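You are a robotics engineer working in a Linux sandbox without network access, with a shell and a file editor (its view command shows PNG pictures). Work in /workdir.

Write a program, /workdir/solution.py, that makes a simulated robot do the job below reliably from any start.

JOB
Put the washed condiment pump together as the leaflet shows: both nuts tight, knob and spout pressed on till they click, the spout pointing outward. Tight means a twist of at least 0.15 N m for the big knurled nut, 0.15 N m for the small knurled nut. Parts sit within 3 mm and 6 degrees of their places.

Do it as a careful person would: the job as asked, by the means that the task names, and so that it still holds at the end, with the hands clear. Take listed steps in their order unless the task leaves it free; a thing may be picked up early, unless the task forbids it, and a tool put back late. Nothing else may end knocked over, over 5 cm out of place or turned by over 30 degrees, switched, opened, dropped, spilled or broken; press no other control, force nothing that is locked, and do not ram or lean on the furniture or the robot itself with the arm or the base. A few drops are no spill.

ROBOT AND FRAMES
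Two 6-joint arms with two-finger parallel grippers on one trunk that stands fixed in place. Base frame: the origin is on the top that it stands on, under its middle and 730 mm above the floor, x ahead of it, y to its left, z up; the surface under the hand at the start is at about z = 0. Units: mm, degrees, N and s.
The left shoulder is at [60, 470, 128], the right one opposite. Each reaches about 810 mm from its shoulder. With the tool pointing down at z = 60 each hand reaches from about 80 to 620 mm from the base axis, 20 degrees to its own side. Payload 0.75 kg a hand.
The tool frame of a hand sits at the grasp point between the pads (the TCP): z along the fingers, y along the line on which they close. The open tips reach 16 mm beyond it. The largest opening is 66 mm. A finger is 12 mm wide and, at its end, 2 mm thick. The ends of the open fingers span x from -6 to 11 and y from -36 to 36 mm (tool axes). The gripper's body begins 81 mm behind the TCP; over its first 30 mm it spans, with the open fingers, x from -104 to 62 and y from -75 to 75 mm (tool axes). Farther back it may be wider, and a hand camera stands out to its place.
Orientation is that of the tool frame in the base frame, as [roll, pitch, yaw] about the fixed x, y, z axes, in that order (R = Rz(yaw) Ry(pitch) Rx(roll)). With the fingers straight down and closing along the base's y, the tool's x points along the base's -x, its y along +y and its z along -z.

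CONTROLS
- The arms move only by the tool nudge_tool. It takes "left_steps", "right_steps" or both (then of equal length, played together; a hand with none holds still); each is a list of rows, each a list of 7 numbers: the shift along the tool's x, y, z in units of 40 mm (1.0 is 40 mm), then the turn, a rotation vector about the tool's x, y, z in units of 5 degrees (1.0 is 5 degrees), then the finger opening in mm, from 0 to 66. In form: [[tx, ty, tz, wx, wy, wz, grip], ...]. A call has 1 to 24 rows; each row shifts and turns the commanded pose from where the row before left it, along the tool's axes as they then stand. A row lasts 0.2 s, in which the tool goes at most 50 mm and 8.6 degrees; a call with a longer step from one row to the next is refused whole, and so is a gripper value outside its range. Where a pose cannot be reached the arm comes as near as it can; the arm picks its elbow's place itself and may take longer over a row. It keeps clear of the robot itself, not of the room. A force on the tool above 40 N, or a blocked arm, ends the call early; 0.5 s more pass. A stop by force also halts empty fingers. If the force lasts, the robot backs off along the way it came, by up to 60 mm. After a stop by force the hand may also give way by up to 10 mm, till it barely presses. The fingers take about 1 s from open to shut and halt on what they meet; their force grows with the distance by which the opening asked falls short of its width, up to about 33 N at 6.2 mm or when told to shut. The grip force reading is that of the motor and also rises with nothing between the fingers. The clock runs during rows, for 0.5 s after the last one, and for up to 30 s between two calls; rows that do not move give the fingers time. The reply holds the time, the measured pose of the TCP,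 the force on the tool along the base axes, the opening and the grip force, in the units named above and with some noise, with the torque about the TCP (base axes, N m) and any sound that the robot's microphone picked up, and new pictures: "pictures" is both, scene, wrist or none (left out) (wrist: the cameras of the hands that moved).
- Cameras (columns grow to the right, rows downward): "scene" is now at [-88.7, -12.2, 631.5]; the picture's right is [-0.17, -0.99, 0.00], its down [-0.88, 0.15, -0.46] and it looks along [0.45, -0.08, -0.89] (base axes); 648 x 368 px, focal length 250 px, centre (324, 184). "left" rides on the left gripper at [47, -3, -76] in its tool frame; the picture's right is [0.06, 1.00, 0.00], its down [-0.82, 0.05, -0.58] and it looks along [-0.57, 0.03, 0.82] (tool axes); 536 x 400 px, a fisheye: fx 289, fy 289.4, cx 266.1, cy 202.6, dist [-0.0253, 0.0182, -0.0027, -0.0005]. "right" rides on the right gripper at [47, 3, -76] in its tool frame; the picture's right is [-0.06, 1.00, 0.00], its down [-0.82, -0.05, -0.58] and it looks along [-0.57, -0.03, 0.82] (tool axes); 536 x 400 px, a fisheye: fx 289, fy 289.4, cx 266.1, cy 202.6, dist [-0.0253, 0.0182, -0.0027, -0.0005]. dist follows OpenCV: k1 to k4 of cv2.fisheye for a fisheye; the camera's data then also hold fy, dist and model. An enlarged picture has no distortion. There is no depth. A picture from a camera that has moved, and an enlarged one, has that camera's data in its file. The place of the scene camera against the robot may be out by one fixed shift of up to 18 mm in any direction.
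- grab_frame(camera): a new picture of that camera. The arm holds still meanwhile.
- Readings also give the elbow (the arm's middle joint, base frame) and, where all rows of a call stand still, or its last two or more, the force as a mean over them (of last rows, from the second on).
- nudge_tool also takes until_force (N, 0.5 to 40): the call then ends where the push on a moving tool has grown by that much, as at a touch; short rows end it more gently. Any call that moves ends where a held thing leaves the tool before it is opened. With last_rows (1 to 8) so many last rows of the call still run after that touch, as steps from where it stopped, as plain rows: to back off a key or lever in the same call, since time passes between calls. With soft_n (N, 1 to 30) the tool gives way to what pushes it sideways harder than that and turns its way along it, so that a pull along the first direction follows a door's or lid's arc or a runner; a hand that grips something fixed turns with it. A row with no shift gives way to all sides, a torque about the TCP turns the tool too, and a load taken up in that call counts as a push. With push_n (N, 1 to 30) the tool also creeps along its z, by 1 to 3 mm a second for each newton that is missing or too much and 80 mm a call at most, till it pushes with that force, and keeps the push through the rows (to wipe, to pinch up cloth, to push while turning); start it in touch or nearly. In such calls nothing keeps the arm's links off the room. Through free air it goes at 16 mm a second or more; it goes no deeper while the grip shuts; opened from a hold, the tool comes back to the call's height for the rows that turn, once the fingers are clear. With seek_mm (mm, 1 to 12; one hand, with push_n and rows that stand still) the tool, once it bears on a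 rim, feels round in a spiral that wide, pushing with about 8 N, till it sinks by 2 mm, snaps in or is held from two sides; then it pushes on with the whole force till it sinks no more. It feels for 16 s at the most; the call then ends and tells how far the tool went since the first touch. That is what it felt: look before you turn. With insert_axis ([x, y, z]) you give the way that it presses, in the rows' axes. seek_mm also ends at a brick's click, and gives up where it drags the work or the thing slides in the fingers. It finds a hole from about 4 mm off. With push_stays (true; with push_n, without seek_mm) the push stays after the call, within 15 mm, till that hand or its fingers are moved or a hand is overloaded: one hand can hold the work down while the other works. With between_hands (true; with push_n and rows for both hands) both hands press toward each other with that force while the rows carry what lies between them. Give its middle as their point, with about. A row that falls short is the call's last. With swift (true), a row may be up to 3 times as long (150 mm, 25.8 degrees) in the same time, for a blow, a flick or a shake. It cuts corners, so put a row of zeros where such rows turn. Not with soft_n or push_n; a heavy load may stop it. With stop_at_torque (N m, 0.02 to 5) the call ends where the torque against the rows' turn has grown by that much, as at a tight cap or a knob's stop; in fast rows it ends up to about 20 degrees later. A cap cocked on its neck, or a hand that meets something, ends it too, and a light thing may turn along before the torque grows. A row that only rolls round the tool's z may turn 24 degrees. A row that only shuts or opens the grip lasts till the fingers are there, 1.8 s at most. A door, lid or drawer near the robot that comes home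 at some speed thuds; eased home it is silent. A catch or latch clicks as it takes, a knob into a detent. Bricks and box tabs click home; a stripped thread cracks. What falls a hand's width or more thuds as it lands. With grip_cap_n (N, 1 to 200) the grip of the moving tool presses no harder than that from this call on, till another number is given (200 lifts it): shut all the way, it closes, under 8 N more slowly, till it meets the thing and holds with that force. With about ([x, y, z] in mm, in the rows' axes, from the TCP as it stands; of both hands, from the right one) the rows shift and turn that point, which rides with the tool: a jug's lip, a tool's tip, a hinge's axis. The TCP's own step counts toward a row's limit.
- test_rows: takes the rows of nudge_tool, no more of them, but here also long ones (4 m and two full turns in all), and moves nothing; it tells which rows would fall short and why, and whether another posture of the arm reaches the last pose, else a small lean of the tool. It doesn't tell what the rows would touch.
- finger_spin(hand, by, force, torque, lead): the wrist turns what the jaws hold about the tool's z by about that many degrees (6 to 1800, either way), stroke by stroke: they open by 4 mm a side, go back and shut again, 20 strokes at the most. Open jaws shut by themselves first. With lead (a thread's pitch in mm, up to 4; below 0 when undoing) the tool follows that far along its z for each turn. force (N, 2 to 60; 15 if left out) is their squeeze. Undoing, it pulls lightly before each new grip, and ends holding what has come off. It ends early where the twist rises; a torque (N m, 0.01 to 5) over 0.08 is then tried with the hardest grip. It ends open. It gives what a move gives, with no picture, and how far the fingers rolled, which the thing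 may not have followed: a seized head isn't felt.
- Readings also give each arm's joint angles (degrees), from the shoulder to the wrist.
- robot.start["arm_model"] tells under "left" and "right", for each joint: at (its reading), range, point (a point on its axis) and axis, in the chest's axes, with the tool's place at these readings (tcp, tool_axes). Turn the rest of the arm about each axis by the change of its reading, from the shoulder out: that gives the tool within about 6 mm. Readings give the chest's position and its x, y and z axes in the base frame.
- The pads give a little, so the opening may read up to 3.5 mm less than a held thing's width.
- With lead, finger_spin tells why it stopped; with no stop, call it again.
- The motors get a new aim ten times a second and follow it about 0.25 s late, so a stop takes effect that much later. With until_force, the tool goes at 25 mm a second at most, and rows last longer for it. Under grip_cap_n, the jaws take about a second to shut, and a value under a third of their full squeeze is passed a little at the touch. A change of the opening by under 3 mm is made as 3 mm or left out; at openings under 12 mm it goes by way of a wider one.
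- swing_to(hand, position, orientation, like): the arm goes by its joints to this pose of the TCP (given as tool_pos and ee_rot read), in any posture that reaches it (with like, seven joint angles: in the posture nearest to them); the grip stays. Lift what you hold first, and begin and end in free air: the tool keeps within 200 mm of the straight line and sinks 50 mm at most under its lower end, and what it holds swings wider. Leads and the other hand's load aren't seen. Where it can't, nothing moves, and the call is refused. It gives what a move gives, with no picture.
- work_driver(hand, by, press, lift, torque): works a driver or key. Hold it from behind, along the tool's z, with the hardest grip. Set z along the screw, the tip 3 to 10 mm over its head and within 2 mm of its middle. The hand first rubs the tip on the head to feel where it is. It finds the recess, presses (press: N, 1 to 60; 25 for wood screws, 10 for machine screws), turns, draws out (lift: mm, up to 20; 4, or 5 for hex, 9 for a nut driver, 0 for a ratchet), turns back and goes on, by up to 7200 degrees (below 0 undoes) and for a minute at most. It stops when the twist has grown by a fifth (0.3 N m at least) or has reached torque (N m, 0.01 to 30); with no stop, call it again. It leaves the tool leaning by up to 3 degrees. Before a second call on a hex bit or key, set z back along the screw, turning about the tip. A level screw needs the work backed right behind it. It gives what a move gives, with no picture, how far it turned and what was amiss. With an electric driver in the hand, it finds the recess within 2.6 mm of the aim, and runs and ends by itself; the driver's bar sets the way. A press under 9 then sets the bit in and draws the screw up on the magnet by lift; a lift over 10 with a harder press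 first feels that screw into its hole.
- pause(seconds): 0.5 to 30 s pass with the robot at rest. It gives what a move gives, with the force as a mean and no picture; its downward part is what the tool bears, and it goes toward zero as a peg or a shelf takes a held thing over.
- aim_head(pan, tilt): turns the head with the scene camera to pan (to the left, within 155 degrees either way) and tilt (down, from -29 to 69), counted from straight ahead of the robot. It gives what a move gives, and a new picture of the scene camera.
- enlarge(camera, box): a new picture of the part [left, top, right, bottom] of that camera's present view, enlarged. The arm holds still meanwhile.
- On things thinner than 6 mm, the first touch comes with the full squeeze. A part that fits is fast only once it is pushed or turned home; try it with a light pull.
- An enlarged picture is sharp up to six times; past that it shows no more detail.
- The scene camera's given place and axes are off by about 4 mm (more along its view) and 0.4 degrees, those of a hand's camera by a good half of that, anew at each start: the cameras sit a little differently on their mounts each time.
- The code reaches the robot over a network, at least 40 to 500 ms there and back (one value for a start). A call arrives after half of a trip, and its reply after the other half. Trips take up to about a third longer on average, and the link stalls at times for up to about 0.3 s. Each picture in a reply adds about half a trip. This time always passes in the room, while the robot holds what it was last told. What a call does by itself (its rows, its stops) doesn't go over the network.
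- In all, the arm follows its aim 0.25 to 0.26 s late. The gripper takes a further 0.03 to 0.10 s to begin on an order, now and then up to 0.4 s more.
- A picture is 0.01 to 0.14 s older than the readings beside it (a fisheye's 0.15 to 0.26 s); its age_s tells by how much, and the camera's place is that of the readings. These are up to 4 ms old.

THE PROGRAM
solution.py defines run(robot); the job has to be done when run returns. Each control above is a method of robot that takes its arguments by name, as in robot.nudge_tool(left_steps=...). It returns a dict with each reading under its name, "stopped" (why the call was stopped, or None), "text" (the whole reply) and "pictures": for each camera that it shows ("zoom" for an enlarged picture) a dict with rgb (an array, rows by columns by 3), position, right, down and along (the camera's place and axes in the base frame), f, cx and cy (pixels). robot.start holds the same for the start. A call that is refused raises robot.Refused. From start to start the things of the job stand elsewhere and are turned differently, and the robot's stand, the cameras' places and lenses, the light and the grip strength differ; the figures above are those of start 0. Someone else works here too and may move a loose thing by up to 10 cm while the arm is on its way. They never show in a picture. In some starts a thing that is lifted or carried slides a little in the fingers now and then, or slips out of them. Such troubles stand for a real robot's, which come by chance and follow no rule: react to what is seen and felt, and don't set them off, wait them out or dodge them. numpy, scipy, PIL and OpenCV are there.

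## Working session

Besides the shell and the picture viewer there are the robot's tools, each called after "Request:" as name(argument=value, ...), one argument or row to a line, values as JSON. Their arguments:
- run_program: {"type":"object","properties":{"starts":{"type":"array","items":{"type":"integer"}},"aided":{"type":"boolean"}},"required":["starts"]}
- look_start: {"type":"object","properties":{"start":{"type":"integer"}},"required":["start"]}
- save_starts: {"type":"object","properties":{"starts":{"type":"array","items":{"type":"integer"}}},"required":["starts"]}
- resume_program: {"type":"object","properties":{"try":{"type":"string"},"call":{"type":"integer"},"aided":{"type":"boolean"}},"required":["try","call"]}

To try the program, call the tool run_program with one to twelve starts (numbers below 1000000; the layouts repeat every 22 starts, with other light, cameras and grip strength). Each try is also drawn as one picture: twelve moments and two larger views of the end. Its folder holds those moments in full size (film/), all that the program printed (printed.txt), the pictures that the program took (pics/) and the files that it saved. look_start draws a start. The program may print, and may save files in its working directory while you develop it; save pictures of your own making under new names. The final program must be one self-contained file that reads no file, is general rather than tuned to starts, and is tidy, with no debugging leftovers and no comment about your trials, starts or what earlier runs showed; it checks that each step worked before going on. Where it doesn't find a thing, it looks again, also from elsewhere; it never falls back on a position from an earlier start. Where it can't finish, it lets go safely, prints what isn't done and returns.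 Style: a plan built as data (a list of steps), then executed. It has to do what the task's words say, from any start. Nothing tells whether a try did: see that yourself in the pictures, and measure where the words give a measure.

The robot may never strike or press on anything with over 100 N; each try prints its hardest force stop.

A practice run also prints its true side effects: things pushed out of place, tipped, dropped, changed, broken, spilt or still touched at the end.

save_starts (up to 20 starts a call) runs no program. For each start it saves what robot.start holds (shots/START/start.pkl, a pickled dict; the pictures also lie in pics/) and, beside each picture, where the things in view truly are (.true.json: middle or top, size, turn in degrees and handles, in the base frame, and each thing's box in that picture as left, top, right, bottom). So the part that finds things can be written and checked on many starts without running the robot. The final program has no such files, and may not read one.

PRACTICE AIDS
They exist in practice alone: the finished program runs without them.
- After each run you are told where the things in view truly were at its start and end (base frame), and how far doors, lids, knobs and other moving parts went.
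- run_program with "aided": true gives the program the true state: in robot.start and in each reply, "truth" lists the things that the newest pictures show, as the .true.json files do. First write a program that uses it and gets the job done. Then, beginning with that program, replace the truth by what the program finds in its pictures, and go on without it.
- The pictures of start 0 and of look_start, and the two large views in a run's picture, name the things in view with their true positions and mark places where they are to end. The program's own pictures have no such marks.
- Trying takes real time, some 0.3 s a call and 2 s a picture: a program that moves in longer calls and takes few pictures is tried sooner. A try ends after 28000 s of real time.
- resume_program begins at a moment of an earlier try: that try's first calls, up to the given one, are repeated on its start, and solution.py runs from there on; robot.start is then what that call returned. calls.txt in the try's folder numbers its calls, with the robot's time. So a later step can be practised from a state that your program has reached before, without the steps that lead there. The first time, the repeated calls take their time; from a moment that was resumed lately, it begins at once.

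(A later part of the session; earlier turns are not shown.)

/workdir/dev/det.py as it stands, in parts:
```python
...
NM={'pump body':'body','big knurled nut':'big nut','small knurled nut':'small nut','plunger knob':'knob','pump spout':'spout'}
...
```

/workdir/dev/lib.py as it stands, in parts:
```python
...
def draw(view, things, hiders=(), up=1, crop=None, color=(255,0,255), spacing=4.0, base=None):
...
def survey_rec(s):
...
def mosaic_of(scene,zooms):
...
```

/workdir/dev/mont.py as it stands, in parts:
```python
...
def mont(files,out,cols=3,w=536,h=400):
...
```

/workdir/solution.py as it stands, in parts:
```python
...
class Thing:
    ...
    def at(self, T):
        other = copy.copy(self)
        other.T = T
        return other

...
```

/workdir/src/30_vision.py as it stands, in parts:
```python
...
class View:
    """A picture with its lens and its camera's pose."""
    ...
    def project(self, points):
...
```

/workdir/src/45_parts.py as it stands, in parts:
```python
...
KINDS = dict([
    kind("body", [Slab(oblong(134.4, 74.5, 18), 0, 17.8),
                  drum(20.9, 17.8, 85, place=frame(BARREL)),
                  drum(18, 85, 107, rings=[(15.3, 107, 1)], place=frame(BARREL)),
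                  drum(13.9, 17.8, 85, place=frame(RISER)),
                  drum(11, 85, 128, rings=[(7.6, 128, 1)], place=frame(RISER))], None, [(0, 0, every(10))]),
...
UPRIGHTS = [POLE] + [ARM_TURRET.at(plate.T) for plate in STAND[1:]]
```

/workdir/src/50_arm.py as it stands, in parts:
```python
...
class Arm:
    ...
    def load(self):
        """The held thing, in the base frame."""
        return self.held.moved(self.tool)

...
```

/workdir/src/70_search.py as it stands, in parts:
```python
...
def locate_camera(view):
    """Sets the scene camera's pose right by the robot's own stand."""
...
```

```bash
cd /workdir; cat src/75_eyes.py src/80_hands.py; cat dev/p4.py dev/p5.py dev/p6.py
```

```text
# ---------------------------------------------------------------------------
# Close looks with a hand's camera.
# ---------------------------------------------------------------------------

SURE = 0.5


def level(T):
    """The pose stood upright on the table."""
    return frame(T[:3, 3] * (1, 1, 0), turn(Z * bearing(T[:3, 0])))


def carried(old, new):
    """The motion from one pose of a part to another, less the spin where that is of no account."""
    if old.name in UNSYMMETRIC:
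        return new.T @ inverse(old.T)
    return shifted(about(old.middle, turn_onto(old.axis, new.axis)), new.middle - old.middle)


def along_axes(R, shifts, turns):
    """A doubt with these scatters along and round the axes of R."""
    both = block_diag(R, R)
    return both @ spread(*shifts, *turns) @ both.T


def refit(thing, view, pivot, doubt, hiders, anew=False):
    """The thing where the view shows it, and how well it shows. Where it shows poorly, the doubt is
    widened. A spring has to be tried in several spins."""
    spring, trials = thing.name == "spring", []
    loose = np.r_[0 * Z, thing.axis] * (10 if spring else 0)
    for factor, handicap in ((1, 0), (9, 0.08)):
        for spin in range(0, 360, 40) if spring and (anew or handicap) else (0,):
            spun = thing.moved(about(thing.middle, turn(thing.axis * spin)))
            seen = spun.moved(sight([spun], view, pivot, factor * doubt + np.outer(loose, loose), hiders).move)
            trials.append((seen, view.agreement([seen], hiders), handicap))
        seen, score, _ = max(trials, key=lambda trial: trial[1] - trial[2])
        if score > SURE + 0.1:
            break
    return seen, score


class Eyes:
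    def __init__(self, bench):
        self.bench = bench

    @staticmethod
    def hiders(arm):
        return [arm.fingers] + ([] if arm.held is None else [arm.load])

    def take_bearings(self, arm, rolls=(0,)):
        """Sets the arm's idea of its pose right by all that is known on the bench."""
        view = arm.view()
        return arm.calibrate(view, self.bench.others(), self.hiders(arm), rolls).share > 0.55

    def see(self, arm, name, mm):
        """Finds a part again, within a few times mm of where it was."""
        thing = self.bench.things[name]
        view = arm.view(thing.beads())
        tilt = 0.3 if abs(thing.axis[2]) > 0.9995 else 2 * mm
        doubt = spread(mm, mm, 0.6 + 0.1 * tilt, tilt, tilt, 1.5 * mm)
        seen, score = refit(thing, view, thing.middle, doubt, [arm.fingers] + self.bench.others(name), mm > 1)
        if score < SURE:
            raise Setback(f"the {name} is not where it was")
        self.bench.things[name] = seen
        return carried(thing, seen)

    def see_load(self, arm, view, fresh=False):
        """Finds how a part sits in the fingers: it may have slid up or down, or swung round the pads."""
        load, tool = arm.load, arm.tool
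        doubt = along_axes(tool[:3, :3], (0.3, 1.0 if fresh else 0.3, 0.3), (1.0, 2.0, 1.0)) + spread(0, 0, 1.5, 0, 0, 0)
        pivot = apply(tool, PAD + (TIP - BITE) * Z)
        seen, score = refit(load, view, pivot, doubt, [arm.fingers] + self.bench.pump)
        if score < SURE:
            raise Setback(f"the {load.name} has shifted in the fingers")
        arm.held = seen.moved(inverse(tool))

    def see_touching(self, arm, view, lead, height):
        """The same for a part whose point lead is known to bear on a rim at this height."""
        load = arm.load
        point = apply(load.T, lead)
        ray = unit(point - view.eye)
        load = load.at(shifted(load.T, ray * (height - point[2]) / ray[2]))
        doubt = spread(1, 1, 0.1, 0, 0, 0) + along_axes(arm.tool[:3, :3], 0 * Z, (0.3, 0.5, 0.3))
        seen, score = refit(load, view, apply(load.T, lead), doubt, [arm.fingers] + self.bench.pump)
        if score >= SURE:
            arm.held = seen.moved(inverse(arm.tool))

    def see_pump(self, arm, view, mm=1.0):
        """Finds the pump again, with what is in it."""
        body = self.bench.things["body"]
        back = level(body.T) @ inverse(body.T)
        things = [thing.moved(back) for thing in self.bench.pump]
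        found = sight(things, view, apply(back @ body.T, 100 * Z), spread(mm, mm, 0.5, 0.2, 0.2, 0.7 * mm), self.hiders(arm))
        if found.share < 0.35 and found.count > 100:
            raise Setback("the pump is not where it was")
        if found.share >= 0.35:
            self.bench.move_pump(found.move @ back)
            if "cover plate" in self.bench.fitted:
                self.see_fitted(arm, view, "cover plate", spread(0.2, 0.2, 0.01, 0.01, 0.01, 0.4))

    def see_fitted(self, arm, view, name, doubt):
        """Finds how a part stands in the pump. Tells whether it shows."""
        thing = self.bench.things[name]
        seen, score = refit(thing, view, thing.T[:3, 3], doubt, self.hiders(arm) + self.bench.others(name))
        if score >= SURE:
            self.bench.things[name] = seen
        return score >= SURE


# ---------------------------------------------------------------------------
# Handling parts.
# ---------------------------------------------------------------------------

Entry = namedtuple("Entry", "on mouth lead side tilts")
Entry.__doc__ = """A narrow place on a part's way in: its point lead has to meet the point mouth of
another part, and go over it (side 1) or into it (-1). The tilts are tried in turn."""
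PARKING = vec(330, 480, 290)


class Hands:
    def __init__(self, link, bench):
        self.link, self.bench = link, bench
        self.arms = [Arm(link, "right"), Arm(link, "left")]
        self.eyes = Eyes(bench)
        self.planner = Planner(self.arms, bench)
        self.calibrated = set()

    @staticmethod
    def parking(arm):
        return frame(PARKING * (1, np.sign(arm.chain.shoulder[1]), 1), DOWN)

    def wake(self, arm):
        """Raises an arm from wherever it starts and swings it aside."""
        arm.grip = WIDEST
        arm.play([shifted(arm.aim, max(0, PARKING[2] - arm.aim[2, 3]) * Z)])
        arm.swing(self.parking(arm))

    def go(self, arm, T, *but):
        goal = arm.postures(T)
        if np.isnan(goal).any():
            raise Setback("the arm does not reach there")
        if arm.follow(self.planner.route(arm, goal, *but))["stopped"]:
            raise Setback("the arm met something on its way")

    def calibrate(self, arm):
        """Shows the bench to an arm's camera from several sides."""
        side = np.sign(arm.chain.shoulder[1])
        tour = (((300, 190, 290), 0, 0), ((330, 130, 250), 80, 0), ((300, 40, 230), 150, 15), ((270, 250, 230), -60, 20))
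        sure = False
        for spot, yaw, tilt in tour:
            self.go(arm, frame(vec(*spot) * (1, side, 1), turn(Z * yaw * -side) @ turn(Y * tilt) @ DOWN))
            sure |= self.eyes.take_bearings(arm, (0,) if sure else (-6, -3, 0, 3, 6))
        if not sure:
            raise Setback(f"the {arm.side} hand's camera does not make out the bench")
        self.calibrated.add(arm)

    def pick(self, choice):
        """Takes a part up as chosen. Returns how far it lay from where it was thought to be."""
        arm, name = choice.arm, choice.thing.name
        self.bench.things[name] = choice.thing
        T = choice.thing.T @ choice.grasp
        arm.grip = choice.opening
        self.go(arm, backed(T, BACK_OFF))
        self.eyes.take_bearings(arm)
        T = self.eyes.see(arm, name, 2.0) @ T
        arm.glide(backed(T, 14))
        self.eyes.take_bearings(arm)
        T = self.eyes.see(arm, name, 1.0) @ T
        arm.glide(backed(T, 3), 5)
        arm.settle(T, mm=0.8, tries=3)
        arm.set_grip(0)
        if not -4 < arm.width - GRIPS[name].width < 3:
            raise Setback(f"the fingers did not close on the {name}")
        held = self.bench.things.pop(name).moved(inverse(arm.tool))
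        arm.held = held.at(shifted(held.T, -Y * apply(held.T, apply(inverse(held.T), PAD + (TIP - BITE) * Z) * Z)[1]))
        arm.glide(shifted(arm.tool, 25 * Z))
        self.eyes.see_load(arm, arm.view(arm.load.beads()), fresh=True)

    @staticmethod
    def tool_for(arm, goal, lead=0 * Z, tool=None):
        """The tool's pose that brings the held part's point lead to a pose."""
        tool = arm.tool if tool is None else tool
        load = arm.held.moved(tool)
        R = goal[:3, :3] @ load.T[:3, :3].T if load.name in UNSYMMETRIC else turn_onto(load.axis, goal[:3, 2])
        return frame(goal[:3, 3] + R @ (tool[:3, 3] - apply(load.T, lead)), R @ tool[:3, :3])

    def let_go(self, arm, opening, back=BACK_OFF):
        load = arm.load
        arm.set_grip(opening)
        arm.held = None
        self.bench.things[load.name] = load
        arm.glide(backed(arm.tool, back))

    def put_down(self, choice):
        arm = choice.arm
        planned = choice.goal @ choice.grasp
        self.go(arm, shifted(self.tool_for(arm, choice.goal, tool=planned), 25 * Z))
        self.eyes.take_bearings(arm)
        self.eyes.see_load(arm, arm.view(arm.load.beads()))
        T = self.tool_for(arm, choice.goal)
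        arm.glide(shifted(T, 4 * Z))
        arm.glide(shifted(T, -1 * Z), 2.5, learn=0)
        self.let_go(arm, choice.opening)

    def mouth(self, entry):
        """Where a part has to enter: upright, and turned like the body."""
        body = self.bench.things["body"].T
        return frame(apply(self.bench.things[entry.on].T, entry.mouth), body[:3, :3])

    def offset(self, arm, entry):
        return apply(arm.load.T, entry.lead) - self.mouth(entry)[:3, 3]

    def look_in(self, arm, entry, lean=0.3):
        """Finds the pump and the held part in one picture."""
        view = arm.view(np.concatenate([self.bench.things["body"].beads(), arm.load.beads()]))
        self.eyes.see_pump(arm, view)
        if entry.on != "body":
            self.eyes.see_fitted(arm, view, entry.on, spread(0.1, 0.1, 0.1, lean, lean, 0.01))
        self.eyes.see_load(arm, view)
        return view

    def over(self, arm, entry, height, aside=0.0, tilt=0.0):
        """The tool's pose with the held part over a mouth, and set off and dipped toward the camera."""
        mouth, near = self.mouth(entry), unit(arm.tool[:3, 0] * (1, 1, 0))
        goal = frame(mouth[:3, 3] + height * Z + aside * near, turn(np.cross(Z, near) * tilt) @ mouth[:3, :3])
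        return self.tool_for(arm, goal, entry.lead)

    def enter(self, arm, entry):
        """Gets the held part past a narrow place. Tilted, its low edge passes the rim first, is drawn
        against it, and so leads the rest in."""
        swivel = 0.6 if arm.held.name == "cover plate" else 0.1
        for tilt in itertools.islice(itertools.cycle(entry.tilts), 12):
            aside = 1.3 * entry.side * bool(tilt)
            arm.glide(self.over(arm, entry, 9, aside, tilt), 6)
            self.look_in(arm, entry)
            hover = self.over(arm, entry, 4, aside, tilt)
            arm.glide(hover, 2)
            arm.settle(hover, apply(arm.held.T, entry.lead), 0.7, swivel, 2)
            way = ((-1.5, aside, tilt), (-2.5, -0.8 * aside, tilt), (-4, -0.3 * aside, 0), (-5.5, 0, 0))
            arm.trace([self.over(arm, entry, *stage) for stage in way], 4 if tilt else 2)
            view = self.look_in(arm, entry)
            offset = self.offset(arm, entry)
            if offset[2] < -2.2 and norm(offset[:2]) < 2.5:
                return
            self.eyes.see_touching(arm, view, entry.lead, self.mouth(entry)[2, 3])
        raise Setback(f"the {arm.held.name} does not go in")
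MOUTH=Entry('body',BARREL+107*Z,0*Z,-1,(0,0,5)); RTOP=Entry('body',RISER+128*Z,0*Z,1,(8,)); ROD=Entry('plunger',97.5*Z,0*Z,1,(0,0,8))
def fetch(H,name,seat,entry):
    B=H.bench; A=H.arms[0]; seat=B.things['body'].T@frame(seat)
    rise=H.mouth(entry)[2,3]-entry.lead[2]+20-seat[2,3]
    c,d=H.planner.plan(name,seat,rise)
    if c.arm not in H.calibrated: H.calibrate(c.arm)
    try: H.pick(c)
    except Setback:
        reseed(H,c.arm,name); return fetch(H,name,apply(inverse(B.things['body'].T),seat[:3,3]),entry)
    if not d:
        H.put_down(c); H.eyes.see(c.arm,name,4)
        if c.arm is not A: H.go(c.arm,H.parking(c.arm))
        return fetch(H,name,apply(inverse(B.things['body'].T),seat[:3,3]),entry)
    T=H.tool_for(A,c.goal,tool=c.goal@c.grasp); near=unit(T[:3,0]*(1,1,0)); H.go(A,shifted(T,rise*Z-near*(GRIPS[name].width/2+5)*(name!='cover plate'))); H.eyes.take_bearings(A); H.look_in(A,entry,1.5); return c
def lower(H,A,p,mm=8,**k):
    A.glide(H.tool_for(A,H.bench.things['body'].T@frame(p)),mm,**k); log('LOWERED',apply(inverse(H.bench.things['body'].T),A.load.T[:3,3])-p)
def done(H,A,name,p,opening):
    H.let_go(A,opening); B=H.bench; B.fitted.append(name)
    if p is not None: B.things[name]=B.things[name].at(B.things['body'].T@frame(p))
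def look_fitted(H,A,name,mm=5):
    B=H.bench; V=A.view(np.concatenate([t.beads() for t in B.pump])); H.eyes.see_pump(A,V,2); H.eyes.see_fitted(A,V,name,spread(.3,.3,mm,.5,.5,3 if name in UNSYMMETRIC else .01)); log('FITTED',name,apply(inverse(B.things['body'].T),B.things[name].T[:3,3]),'%.1f'%angle_between(B.things[name].axis,Z),'body',B.things['body'].T[:3,3],'%.1f'%bearing(B.things['body'].T[:3,0]))
def truths(H,*names):
    for o in H.link.now.get('truth',[]):
        if o['name'] in names: log('TRUTH',o['name'],o['centre'],o['yaw'],o['tilt'],o['foot_top_z'])
def nut_pose(H,name,yaw):
    t=H.bench.things[name]; return frame(apply(t.T,GRIPS[name].heights[0]*Z)+(TIP-BITE)*Z,turn(Z*yaw)@DOWN)
def spin(H,A,**k):
    q=A.q; t=H.link.now['time_s']; r=H.link('finger_spin',hand='right',**k); log('SPIN',k,'dq',A.q-q,'dt %.1f'%(r['time_s']-t),'w',A.width,A.reading('ft_force'),A.reading('moment'))
    A.aim=A.read_pose; A.grip=A.width

def reseed(H,A,name):
    A.glide(shifted(A.tool,60*Z)); H.link('grab_frame',camera='scene'); t=H.bench.things[name]
    tn={'big nut':'big knurled nut','small nut':'small knurled nut','knob':'plunger knob','spout':'pump spout','first collar':'portion collar','second collar':'portion collar'}.get(name,name)
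    c=min((np.array(o['centre']) for o in H.link.now['truth'] if o['name']==tn),key=lambda c:norm(c-t.middle)); log('RESEED',c-t.middle); assert norm(c-t.middle)>8
    H.bench.things[name]=t.at(shifted(t.T,(c-t.middle)*(1,1,0)))

def nominal(H,name,p): H.bench.things[name]=H.bench.things[name].at(H.bench.things['body'].T@frame(p))
def run(robot):
    H=restore(robot,'037_start0/state_at_bnut.pkl'); A=H.arms[0]; B=H.bench; name='big nut'; total=0; A.lag[[0,3,4,5]]=0
    def centre():
        t=B.things[name]; R=turn_onto(A.tool[:3,2],-Z)@A.tool[:3,:3]; return frame(apply(t.T,GRIPS[name].heights[0]*Z)+(TIP-BITE)*Z,R)
    for k in range(7):
        A.roll(-140-A.q[5]); A.settle(centre(),0*Z,1.0,tries=2); look_fitted(H,A,name,.1); truths(H,'pump body','big knurled nut')
        A.set_grip(0); q=A.q; st=A.roll(280,stop_at_torque=.12); total+=A.q[5]-q[5]
        log('STROKE',st,total,A.q-q,A.reading('moment'),A.reading('ft_force')); nominal(H,name,BARREL+(99-total/180)*Z)
        if st: A.rest()
        A.set_grip(56)
        if st: break
    A.roll(-A.q[5]); A.settle(centre(),0*Z,1.0,tries=2); look_fitted(H,A,name,1); truths(H,'pump body','big knurled nut'); save('bnut_seated',H)
    A.set_grip(0); A.glide(shifted(A.tool,-5*Z),2,learn=0); q=A.q
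    for k in range(10):
        A.roll(3,1.5); H.link('grab_frame',camera='right'); log('TWIST',3*k+3,A.q[5]-q[5],A.reading('moment'),A.reading('ft_force')); truths(H,'pump body','big knurled nut')
        if abs(A.reading('moment')[2])>.5: break
def run(robot):
    H=restore(robot,'040_start0/state_spout.pkl'); A=H.arms[0]; B=H.bench; nominal(H,'spout',RISER+114.5*Z); A.grip=40; rec=[]
    for name,z in (('first collar',114),('second collar',129)):
        c=fetch(H,name,BARREL+z*Z,ROD); H.enter(A,ROD); lower(H,A,BARREL+(z+3)*Z); done(H,A,name,BARREL+z*Z,32); look_fitted(H,A,name,2); truths(H,'pump body','portion collar'); save(name,H)
    name='knob'; c=fetch(H,name,BARREL+160*Z,ROD); save('knob_held',H); H.enter(A,ROD); save('knob_in',H)
    lower(H,A,BARREL+160*Z,3);  done(H,A,name,None,46); look_fitted(H,A,name,4); truths(H,'pump body','plunger knob','plunger')
    A.grip=0
    top=lambda h: frame(apply(B.things[name].T,26*Z)+(TIP+h)*Z-turn(Z*A.q[0])@DOWN@PAD,turn(Z*A.q[0])@DOWN)
    H.go(A,top(25)); H.eyes.take_bearings(A); look_fitted(H,A,name,1); A.glide(top(5)); A.settle(top(3),mm=1); save('over_knob',H)
    T=top(0)
    for k in range(1,18):
        A.trace([shifted(T,-3*k*Z)],2,ease=False) if k==1 else A.play([shifted(A.aim,-3*Z)]*2); log('PUSH',3*k,difference(A.tool,T),A.reading('ft_force')); 
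        rec.append((A.aim,A.read_pose,A.q,A.reading('ft_force'),A.reading('moment'),A.lag)); pickle.dump((rec,A.chain.__dict__),open('rec.pkl','wb'))
        H.link('grab_frame',camera='right'); truths(H,'pump body','plunger knob','plunger')
        if A.reading('ft_force')[2]>30: break
    A.glide(shifted(T,30*Z),learn=0); look_fitted(H,A,name,4); truths(H,'pump body','plunger knob','plunger'); save('knob',H)
```

```bash
cd /workdir; cat dev/det.py dev/lib.py dev/dbg.py dev/trace.py dev/build.py dev/t31.py dev/show.sh dev/pics.sh
```

```text
from lib import *
NM={'pump body':'body','big knurled nut':'big nut','small knurled nut':'small nut','plunger knob':'knob','pump spout':'spout'}
def detect(s):
    sc,zs,tr=survey_rec(s); V=View(sc); locate_camera(V); M=View(mosaic_of(sc,zs),V.T); B=Bench(); ts=[time.time()]
    S=Search(V,B,UPRIGHTS+STAND); S.find(LEAFLETS); S=Search(M,B,UPRIGHTS+STAND)
    for names in ((BOARDS,.4),(['body'],.4),(PARTS[1:9],.7),(PARTS[1:],.4)): S.find(*names); ts.append(time.time())
    return B,M,S,tr,np.diff(ts)
def report(s,B,M,tr,dt):
    out=[]; CT=pickle.load(open('/workdir/dev/camT.pkl','rb'))
    for n in KINDS:
        c=[o for o in tr if NM.get(o['name'],o['name'])==('portion collar' if 'collar' in n else 'leaflet' if 'leaflet' in n else n)]
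        if n not in B.things: out.append(n+' MISSING'+('' if c else '(no truth)')); continue
        t=B.things[n]
        if not c: continue
        o=min(c,key=lambda o:norm(t.middle-o['centre'])); d=t.middle-o['centre']; tl=angle_between(t.axis,Z); dtl=abs(tl-o['tilt'])
        if n in REVERSIBLE: dtl=min(dtl,abs(180-tl-o['tilt']))
        if 'ball' in n or 'leaflet' in n: dtl=0
        a=M.agreement([t],B.others(n,*BOARDS))
        if 'leaflet' in n:
            a=M.agreement([t],B.others(n,*BOARDS))
            if t.T[1,3]<200 and a<.7: out.append('leaflet %s %.2f'%(t.T[:3,3].round(0),a))
            continue
        if norm(d)>4.5 or dtl>5 or a<.5: out.append('%s %s tilt %.0f/%d a%.2f'%(n,d.round(0),tl,o['tilt'],a))
    print(s,dt.round(0),'; '.join(out),flush=True)
def one(s):
    B,M,S,tr,dt=detect(s); report(s,B,M,tr,dt)
    Image.fromarray(draw(M,B.others(),UPRIGHTS,1,spacing=5)).save(f'/workdir/pics/det{s}.jpg',quality=85)
    pickle.dump({n:t.T for n,t in B.things.items()},open(f'/workdir/pics/det{s}.pkl','wb'))
if __name__=='__main__':
    from multiprocessing import Pool
    L=[int(a) for a in sys.argv[1:]] or range(20)
    with Pool(2) as p: p.map(one,L,1)
import glob, pickle, json, sys, os, time
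for _f in sorted(glob.glob('/workdir/src/[0-9]*.py')):
    exec(compile(open(_f).read(), _f, 'exec'), globals())
from PIL import Image
sys.path.insert(0,'/workdir/dev')
from mont import mont
np.set_printoptions(precision=2,suppress=True,linewidth=170)
def draw(view, things, hiders=(), up=1, crop=None, color=(255,0,255), spacing=4.0, base=None):
    im=np.clip(view.image,0,255).astype(np.uint8) if base is None else base
    _,px,_=view.outline(things,hiders,spacing)
    o=np.zeros(2)
    if crop is not None and len(px):
        lo=np.maximum(px.min(0)-crop,0).astype(int); hi=(px.max(0)+crop).astype(int)
        im=im[lo[1]:hi[1],lo[0]:hi[0]]; o=lo
    im=cv2.resize(im,None,fx=up,fy=up,interpolation=cv2.INTER_CUBIC)
    for p in px:
        q=((p-o+0.5)*up-0.5)*16
        cv2.circle(im,(int(q[0]),int(q[1])),14,color,-1,cv2.LINE_AA,4)
    return im
def survey_rec(s):
    d=glob.glob(f'/workdir/runs/00[78]_start{s}')[0]
    L=pickle.load(open(d+'/rec.pkl','rb'))
    truth={}
    for n,k,r in L:
        for o in r.get('truth',[]) or []: truth[(o['name'],tuple(o['centre']))]=o
    scene=[r for n,k,r in L if n=='aim_head'][0]['pictures']['scene']
    zooms=[r['pictures']['zoom'] for n,k,r in L if n=='enlarge']
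    return scene,zooms,list(truth.values())
def mosaic_of(scene,zooms):
    tiles=[]
    for z in zooms[:9]:
        k=z['f']/scene['f']; u=int(round(scene['cx']-z['cx']/k)); v=int(round(scene['cy']-z['cy']/k))
        ref=scene['rgb'][v:v+92,u:u+162].astype(np.float32); small=cv2.resize(z['rgb'],(162,92),interpolation=cv2.INTER_AREA).astype(np.float32)
        ok=(ref.max(2)<240)&(ref.min(2)>30)
        g=np.median(ref[ok]/np.maximum(small[ok],1),axis=0)
        tiles.append(np.clip(z['rgb']*g,0,255).astype(np.uint8))
    M=np.vstack([np.hstack(tiles[3*i:3*i+3]) for i in range(3)])
    return dict(zooms[0],rgb=M)

def load_view(run,k):
    d,groups,hid=pickle.load(open(glob.glob(f'/workdir/runs/{run:03d}_*/d{k:03d}.pkl')[0],'rb'))
    V=View.__new__(View); V.__dict__=d; V.image=d['image'].astype(np.float32)/256
    mk=lambda n,T,o=None: (jaws(o) if n=='fingers' else KINDS[n].thing).at(T)
    return V,[[mk(*t) for t in g if t[0] in KINDS] for g in groups],[mk(*t) for t in hid if t[0] in KINDS or t[0]=='fingers']
import pickle, time, sys, os
from PIL import Image
np.set_printoptions(precision=2,suppress=True,linewidth=200)
LOG=open('log.txt','a'); T0=time.time(); NCALL=[0]; NPIC=[0]
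def log(*a): print('[%d %.0fs]'%(NCALL[0],time.time()-T0),*a,file=LOG,flush=True)
_call=Link.__call__
def _logged(self,control,**k):
    r=_call(self,control,**k); NCALL[0]+=1
    if r.get('stopped'): log('STOPPED',control,r['stopped'])
    for line in r['text'].split('\n'):
        if not line.startswith(('left','right','chest','head pan','time_s')) and 'times; it has' not in line and line.strip(): log('TEXT',control,line)
    return r
Link.__call__=_logged
def snap(view,groups,tag,hiders=()):
    im=np.clip(view.image,0,255).astype(np.uint8).copy()
    for things,color in zip(groups,[(255,0,255),(0,255,0),(255,255,0)]):
        if not things: continue
        for p in view.outline(things,[h for h in hiders if h not in things],6.0)[1]:
            cv2.circle(im,(int(p[0]*16),int(p[1]*16)),14,color,-1,cv2.LINE_AA,4)
    NPIC[0]+=1; name='d%03d_%s.jpg'%(NPIC[0],tag.replace(' ','_')); Image.fromarray(im).save(name,quality=88)
    d=dict(view.__dict__,fields={}); d['image']=np.clip(view.image*256,0,65535).astype(np.uint16)
    pickle.dump((d,[[(t.name,t.T) for t in g] for g in groups],[(t.name,t.T,getattr(t,'opening',None)) for t in hiders]),open(name[:4]+'.pkl','wb')); return name

_jaws=jaws
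def jaws(o):
    t=_jaws(o); t.opening=o; return t
import inspect
def trace(cls,name,after):
    f=getattr(cls,name)
    def g(self,*a,**k):
        try: r=f(self,*a,**k)
        except Setback as e: log('SETBACK in',name,e); raise
        after(self,r,*a,**k); return r
    setattr(cls,name,g)
_refit=refit
def refit(thing,view,pivot,doubt,hiders,anew=False):
    r=_refit(thing,view,pivot,doubt,hiders,anew); who=inspect.stack()[1].function
    if who=='see_fitted' and thing.name=='cover plate': return r
    log(' ',who,thing.name,'%.2f'%r[1],difference(r[0].T,thing.T),snap(view,[[r[0]],[h for h in hiders if h.name=='fingers']],who+'_'+thing.name,hiders))
    return r
_cal=Arm.calibrate
def cal(self,view,things,hiders,rolls=(0,)):
    b=self.camera_at(self.q); F=_cal(self,view,things,hiders,rolls)
    log('  cal',self.side,'%.2f'%F.share,F.count,difference(self.camera_at(self.q),b),snap(view,[things,hiders],'cal',hiders) if F.share<.6 else ''); return F
Arm.calibrate=cal
_sight=sight
def sight(things,view,pivot,doubt,hiders=(),rolls=(0,)):
    F=_sight(things,view,pivot,doubt,hiders,rolls)
    if inspect.stack()[1].function=='see_pump':
        log('  pump %.2f'%F.share,F.count,difference(F.move@frame(pivot),frame(pivot)),snap(view,[[t.moved(F.move) for t in things],list(hiders)],'pump',hiders))
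    return F
def _inch(self,r,T,point=PAD,*a,**k): log('    inch miss',apply(self.tool,point)-apply(T,point),difference(self.tool,T)[3:],'F',self.reading('ft_force'))
trace(Arm,'inch',_inch)
def _glide(self,r,T,*a,**k): log('    glide miss',difference(self.tool,T),'F',self.reading('ft_force'))
trace(Arm,'glide',_glide)
trace(Arm,'set_grip',lambda self,r,o,**k: log('    grip',o,self.width,self.reading('gripper_force')))
trace(Hands,'go',lambda self,r,arm,T,*a: log('go',arm.side,arm.q,'miss',difference(arm.tool,T),'lag',arm.lag))
trace(Hands,'look_in',lambda self,r,arm,entry,*k: log('OFFSET',self.offset(arm,entry),'lean %.1f'%angle_between(arm.load.axis,Z)))
def _plan(self,r,name,*a): c,d=r; log('PLAN',name,'direct' if d else 'relay',c.arm.side,'cost %.1f'%c.cost,'open',c.opening,'tilt',np.degrees(np.arctan2(c.grasp[2,0],-c.grasp[2,2])).round(),c.arm.postures(c.thing.T@c.grasp),c.arm.postures(c.goal@c.grasp),c.goal[:3,3])
trace(Planner,'plan',_plan)

def save(tag,H):
    pk=lambda t: None if t is None else (t.name,t.T)
    d=dict(arms=[{k:(pk(v) if k=='held' else v) for k,v in a.__dict__.items() if k!='link'} for a in H.arms],things={n:t.T for n,t in H.bench.things.items()},
           fitted=H.bench.fitted,clutter=H.bench.clutter,cal=[a in H.calibrated for a in H.arms],n=NCALL[0],now={k:v for k,v in H.link.now.items() if k not in('pictures','truth')},extra=getattr(H,'extra',None))
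    for a in d['arms']:
        a['chain']=a['chain'].__dict__; a['lens']=dict(a['lens'].__dict__,image=None)
    pickle.dump(d,open('state_%s.pkl'%tag.replace(' ','_'),'wb')); log('SAVED',tag,'call',NCALL[0])
def restore(robot,path,cls=None):
    d=pickle.load(open('/workdir/runs/'+path,'rb')); NCALL[0]=d['n']; cls=cls or Hands
    link=Link(robot); link.now={**d['now'],**robot.start}; B=Bench(); B.things={n:KINDS[n].thing.at(frame(T[:3,3],Rotation.from_matrix(T[:3,:3]).as_matrix())) for n,T in d['things'].items()}; B.fitted=d['fitted']; B.clutter=d['clutter']
    H=cls.__new__(cls); H.link=link; H.bench=B; H.arms=[]
    for a in d['arms']:
        A=Arm.__new__(Arm); A.__dict__=dict(a,link=link); A.chain=Chain.__new__(Chain); A.chain.__dict__=a['chain']; A.lens=View.__new__(View); A.lens.__dict__=a['lens']
        A.held=None if a['held'] is None else KINDS[a['held'][0]].thing.at(a['held'][1]); H.arms.append(A)
    H.eyes=Eyes(B); H.planner=Planner(H.arms,B); H.calibrated={A for A,c in zip(H.arms,d['cal']) if c}; H.extra=d['extra']
    return H

_follow=Arm.follow
def follow(self,path,learn=0.4,ease=True,**k):
    b=self.q; lag=self.lag.copy(); r=_follow(self,path,learn,ease,**k)
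    pickle.dump((self.side,inspect.stack()[1].function,b,np.array(path),lag,self.q,None if self.held is None else self.held.name,learn,r['stopped']),open('moves.pkl','ab')); return r
Arm.follow=follow
import glob,sys
src=''.join(open(f).read() for f in sorted(glob.glob('/workdir/src/[0-9]*.py')))
for f in sys.argv[1:]: src+='\n\n'+open('/workdir/dev/'+f).read()
open('/workdir/solution.py','w').write(src); compile(src,'solution.py','exec'); print(len(src.splitlines()),'lines')
from det import *
s=int(sys.argv[1]); names=sys.argv[2:]
sc,zs,tr=survey_rec(s); V=View(sc); locate_camera(V); M=View(mosaic_of(sc,zs),V.T); B=Bench()
B.things={n:KINDS[n].thing.at(T) for n,T in pickle.load(open(f'/workdir/pics/det{s}.pkl','rb')).items() if n not in names}
S=Search(M,B,UPRIGHTS+STAND); S.explain(); ims=[]
for n in names:
    o=[o for o in tr if NM.get(o['name'],o['name'])==('portion collar' if 'collar' in n else n)]; print(n,[(x['centre'],x['tilt']) for x in o]); C=[]
    for p in S.spots(n):
        if min(norm(M.on_level(p,15)[0]-x['centre']) for x in o)>60: continue
        for sc_,t in S.guesses(n,p):
            u=S.refined(t); c=S.weigh(u); C.append(c); print('  ',p,'%.2f'%sc_,t.middle.round(0),'%.0f'%angle_between(t.axis,Z),'->',u.middle.round(0),'%.0f'%angle_between(u.axis,Z),'ev %.0f sc %.2f'%c[:2])
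    for c in sorted(C,key=lambda c:-c[0])[:3]: ims.append(draw(M,[c.thing],B.others(*BOARDS),4,25,spacing=2))
if ims: mont(ims,'/workdir/pics/a.png',3,450,400)
#!/bin/bash
# show.sh run 'grep -v pattern' ; pics.sh run cols files...
cd /workdir/runs/$1*; grep -v 'grab_frame taken' log.txt | grep -vE "${2:-zzzz}" | sed -E 's/ +/ /g; s/\[ /[/g; s/ \]/]/g' | cut -c1-200
#!/bin/bash
cd /workdir/runs/$1*; c=$2; shift; shift; f=""; for k in "$@"; do f="$f $(ls d$(printf %03d $k)_*.jpg)"; done; python /workdir/dev/mont.py /workdir/pics/a.png $c $f
```

```bash
cd /workdir/dev; export OMP_NUM_THREADS=1 OPENBLAS_NUM_THREADS=1; time python det.py
```

```text
0 [ 5.  3. 12. 10.] 
1 [ 6.  3. 11. 12.] big nut MISSING
2 [ 5.  3.  7. 10.] spout [-4. -0.  4.] tilt 79/106 a0.64
3 [ 5.  3.  8. 14.] 
4 [ 5.  3.  9. 12.] 
5 [ 4.  2.  8. 12.] 
7 [5. 2. 8. 6.] cover plate [  9.  -6. -12.] tilt 0/0 a0.73; spout [-6. -4.  3.] tilt 94/92 a0.63
6 [ 4.  3. 11. 13.] spring [-4. -1. -0.] tilt 0/0 a0.60
8 [ 5.  3. 11.  7.] 
9 [5. 3. 9. 9.] plunger [-7. -2.  3.] tilt 99/96 a0.66; spout [-102.  253.    1.] tilt 0/111 a0.48
10 [4. 2. 9. 7.] cover plate [  9.  -6. -12.] tilt 0/0 a0.74; inlet ball [ 7.  0. -8.] tilt 0/0 a0.65; leaflet [ 493. -153.    0.] 0.66
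11 [ 5.  2. 10.  8.] 
12 [ 5.  3.  8. 10.] cover plate [  9.  -7. -12.] tilt 0/0 a0.70; outlet ball MISSING; knob [-1.  4.  3.] tilt 59/0 a0.70; spout [-7. -0.  0.] tilt 92/92 a0.68
13 [4. 2. 7. 8.] 
14 [ 4.  2. 10.  7.] spout [-8.  1. -1.] tilt 87/79 a0.49
15 [5. 3. 9. 7.] 
16 [4. 1. 8. 9.] 
17 [ 4.  3. 10. 10.] cover plate [  7.  -5. -12.] tilt 0/0 a0.72; second collar [-7. 10. 12.] tilt 0/0 a0.85; small nut [-46. 804.  10.] tilt 91/0 a0.60; spout [-4. -1.  3.] tilt 85/92 a0.63
18 [5. 2. 8. 8.] second collar [0. 1. 1.] tilt 35/28 a0.95
19 [4. 3. 9. 9.] second collar MISSING
real	4m31.092s
user	8m33.209s
sys	0m2.793s
```

View /workdir/start0/pics/000_scene.png

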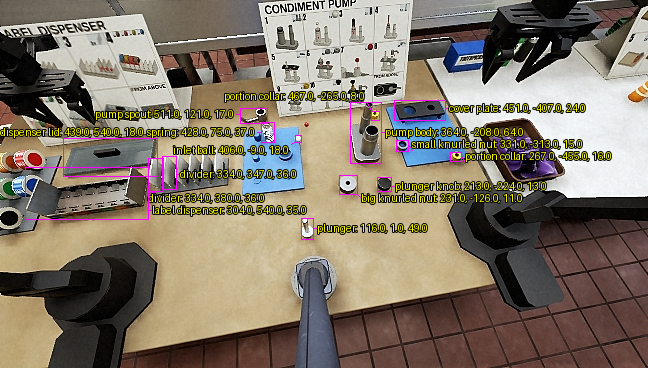

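View /workdir/pics/det17.jpg

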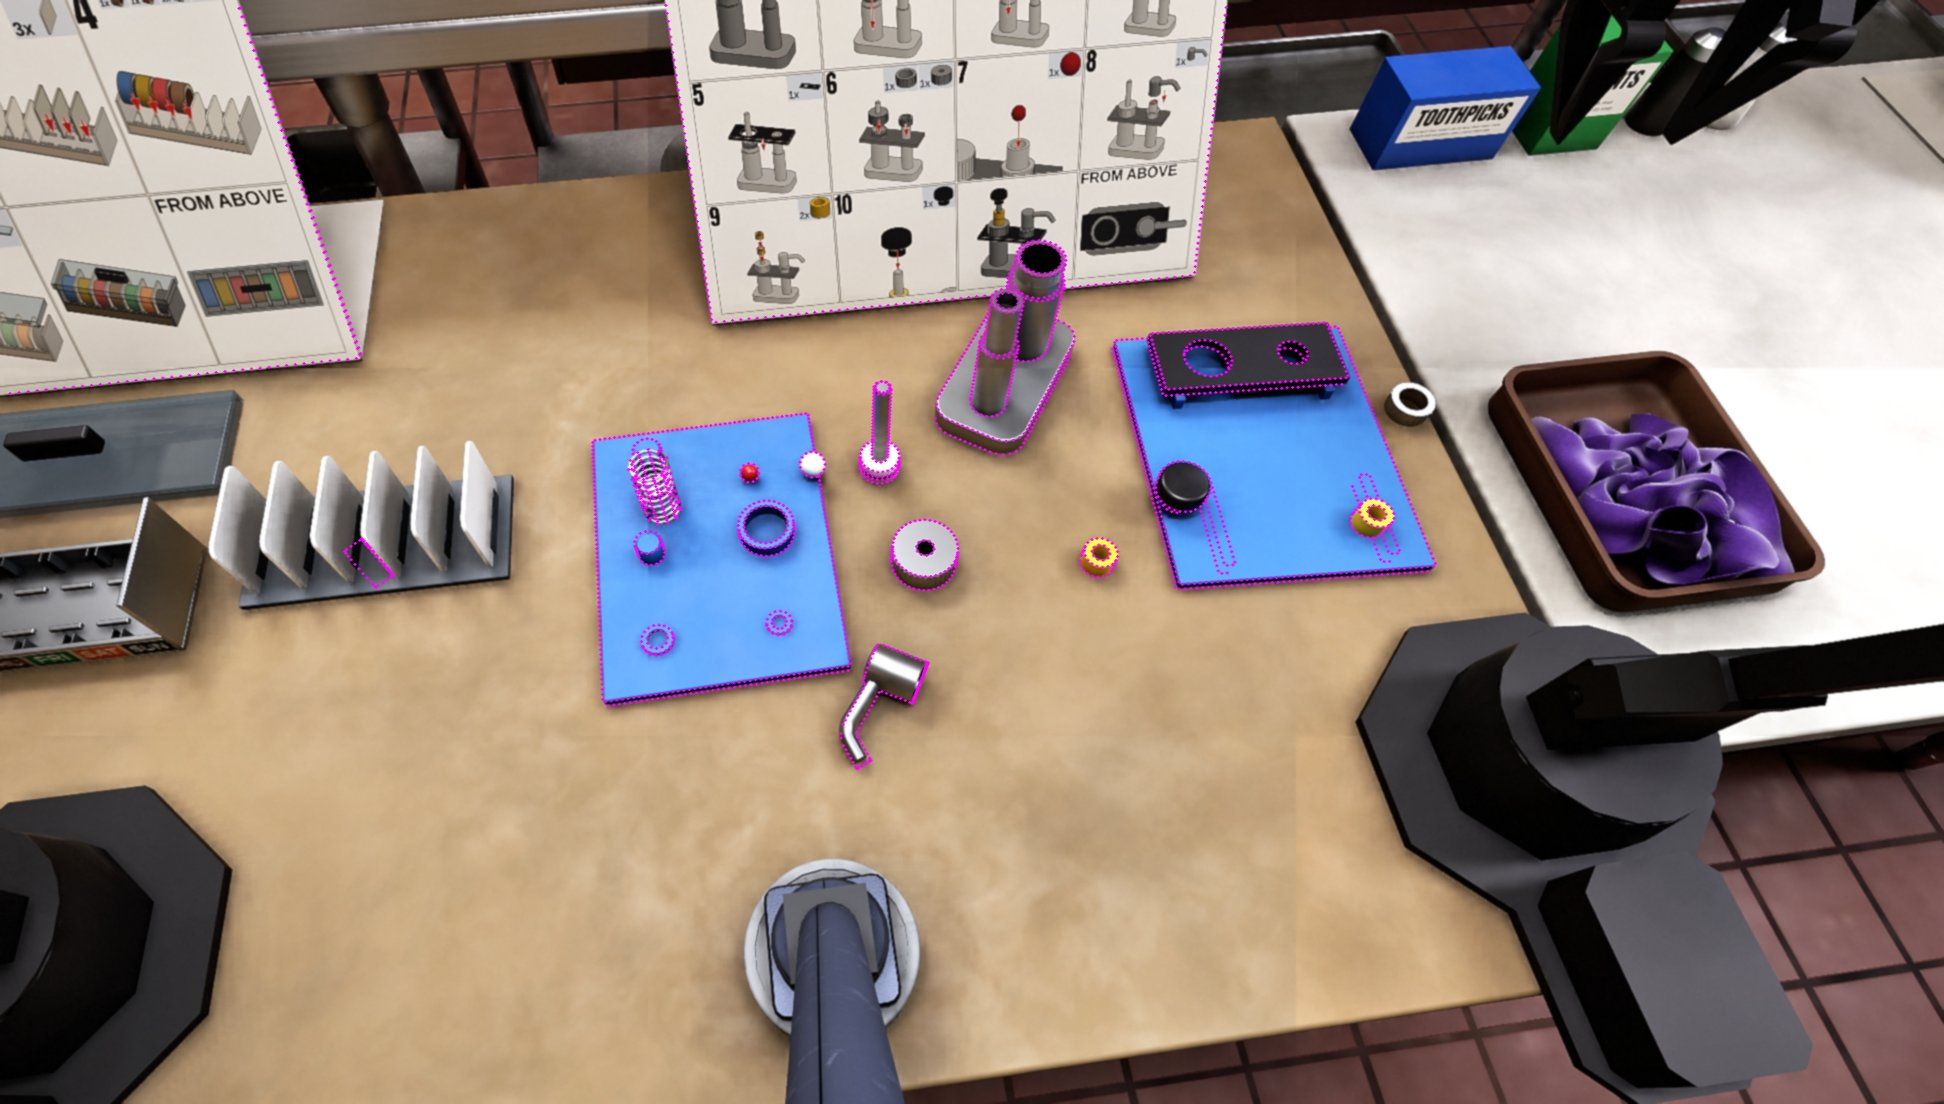

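View /workdir/pics/det1.jpg

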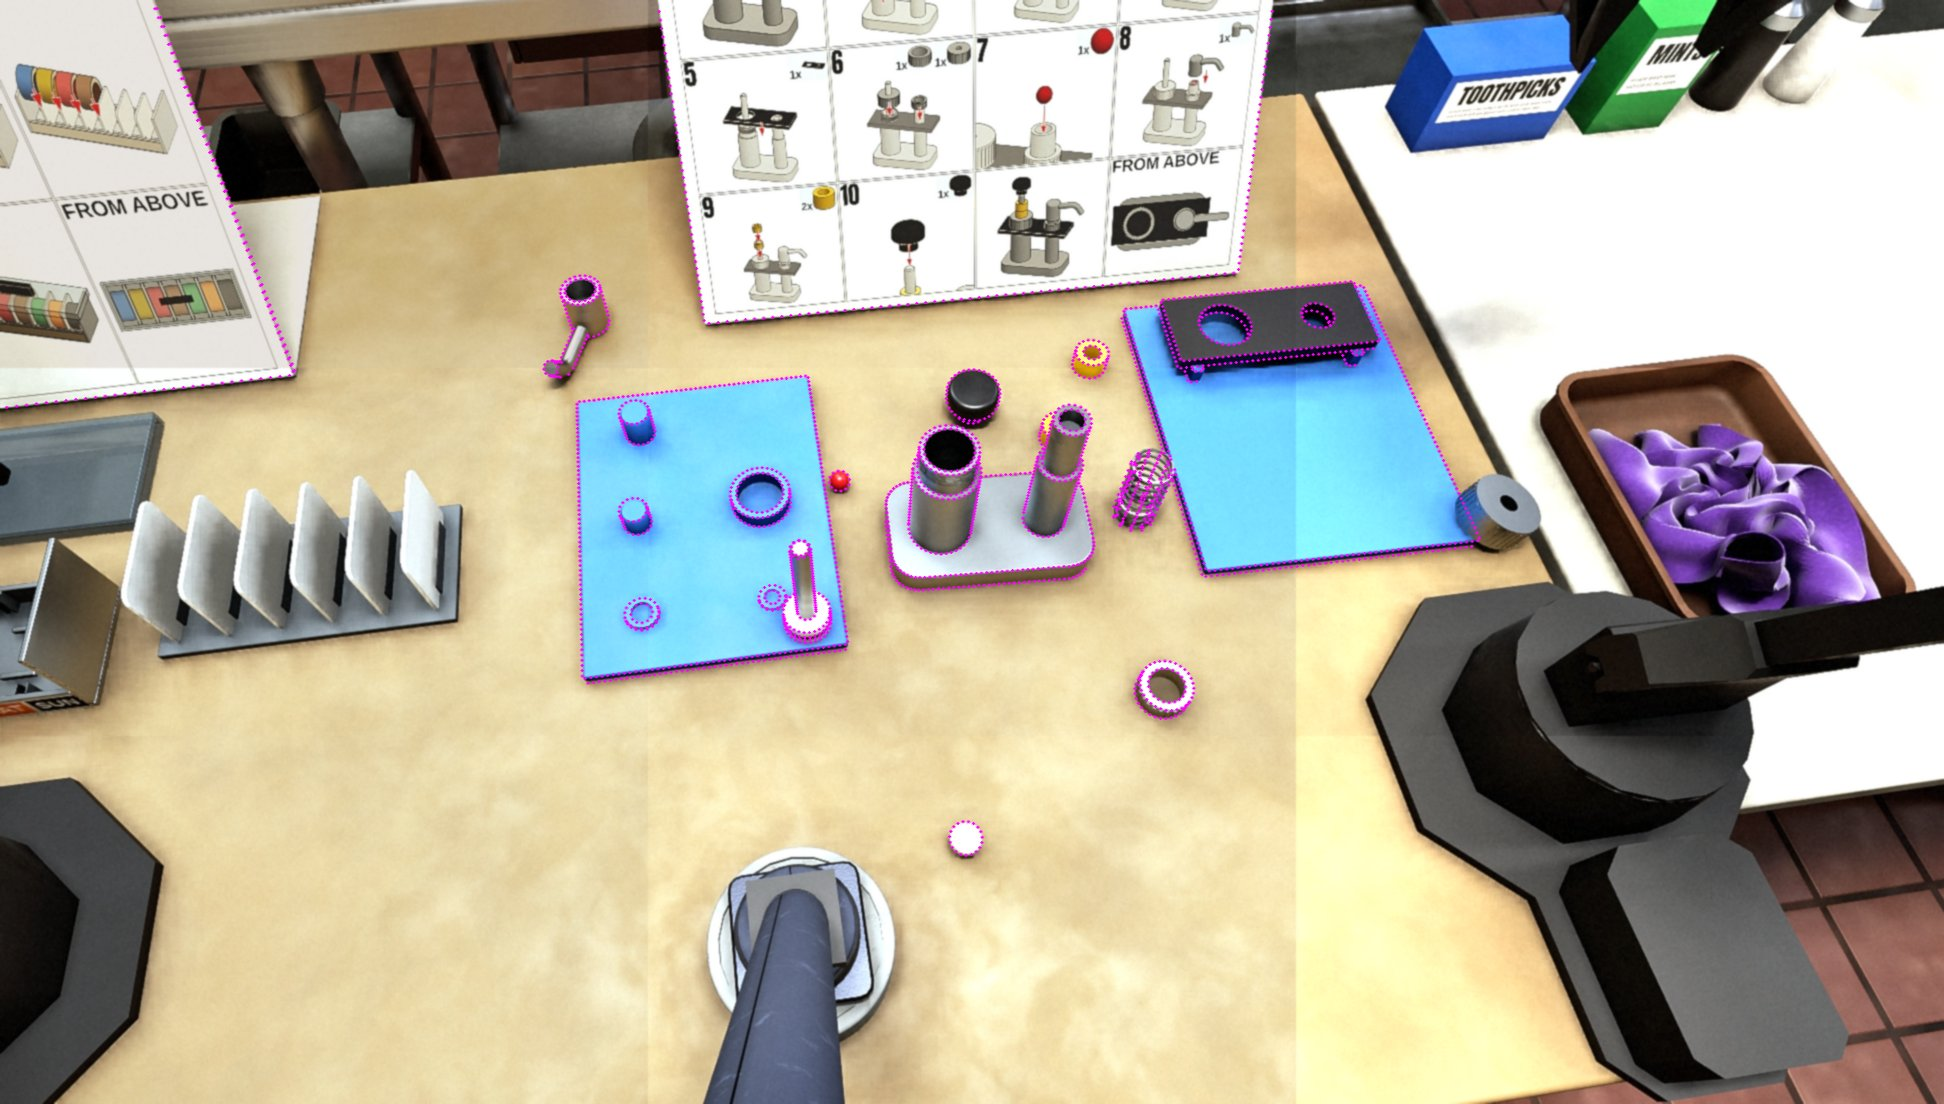

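```bash
cd /workdir/dev; cat > t32.py <<'E'
from det import *
ims=[]
for s,n in ((9,'spout'),(9,'plunger'),(2,'spout'),(7,'spout'),(12,'spout'),(14,'spout'),(17,'spout'),(12,'outlet ball'),(12,'knob'),(10,'inlet ball'),(18,'portion collar'),(19,'body')):
    sc,zs,tr=survey_rec(s); V=View(sc); locate_camera(V); M=View(mosaic_of(sc,zs),V.T)
    things=[KINDS[k].thing.at(T) for k,T in pickle.load(open(f'/workdir/pics/det{s}.pkl','rb')).items()]
    o=max([o for o in tr if NM.get(o['name'],o['name'])==n],key=lambda o:o['tilt']); p=M.project(np.array(o['centre'],float))[0].astype(int); print(s,n,o['centre'],o['size'],o['yaw'],o['tilt'],o['foot_top_z'])
    im=draw(M,things,UPRIGHTS,3,spacing=4); lo=np.maximum(p-(80,70),0)*3; ims.append(im[lo[1]:lo[1]+420,lo[0]:lo[0]+480])
mont(ims,'/workdir/pics/a.png',4,480,420)
E
python t32.py; grep -h "TRUTH" ../runs/040_start0/log.txt | tail -6; grep -h "TRUTH pump" ../runs/041_start0/log.txt | tail -2
```

```text
9 spout [439.0, 5.0, 18.0] [83.0, 29.0, 40.0] 157.0 111 [-3.0, 39.0]
9 plunger [474.0, 202.0, 11.0] [30.0, 30.0, 98.0] -10.0 96 [-14.0, 37.0]
2 spout [214.0, -9.0, 13.0] [83.0, 29.0, 40.0] -114.0 106 [-14.0, 39.0]
7 spout [296.0, 134.0, 19.0] [83.0, 29.0, 40.0] -139.0 92 [-2.0, 39.0]
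12 spout [274.0, 59.0, 19.0] [83.0, 29.0, 40.0] 10.0 92 [-2.0, 39.0]
14 spout [321.0, -29.0, 21.0] [83.0, 29.0, 40.0] 117.0 79 [0.0, 41.0]
17 spout [152.0, -48.0, 11.0] [83.0, 29.0, 40.0] 149.0 92 [-10.0, 31.0]
12 outlet ball [405.0, 203.0, 7.0] [14.0, 14.0, 14.0] 14.0 0 [0.0, 14.0]
12 knob [566.0, -432.0, 13.0] [38.0, 38.0, 26.0] 137.0 0 [0.0, 26.0]
10 inlet ball [445.0, 25.0, 18.0] [19.0, 19.0, 19.0] -23.0 0 [8.0, 27.0]
18 portion collar [253.0, -294.0, 12.0] [24.0, 24.0, 15.0] -32.0 28 [-1.0, 26.0]
19 body [338.0, -191.0, 64.0] [136.0, 76.0, 128.0] -88.0 0 [0.0, 128.0]
[397 183s] TRUTH pump body [361.0, -212.0, 64.0] -4.0 0 [0.0, 128.0]
[397 183s] TRUTH pump spout [425.0, -214.0, 135.0] 0.0 0 [114.0, 155.0]
[399 186s] TRUTH pump body [361.0, -212.0, 64.0] -4.0 0 [0.0, 128.0]
[399 186s] TRUTH pump spout [425.0, -214.0, 135.0] 0.0 0 [114.0, 155.0]
[401 189s] TRUTH pump body [361.0, -212.0, 64.0] -4.0 0 [0.0, 128.0]
[401 189s] TRUTH pump spout [425.0, -214.0, 135.0] 0.0 0 [115.0, 155.0]
[498 224s] TRUTH pump body [361.0, -212.0, 64.0] -4.0 0 [0.0, 128.0]
[500 228s] TRUTH pump body [361.0, -212.0, 64.0] -4.0 0 [0.0, 128.0]
```

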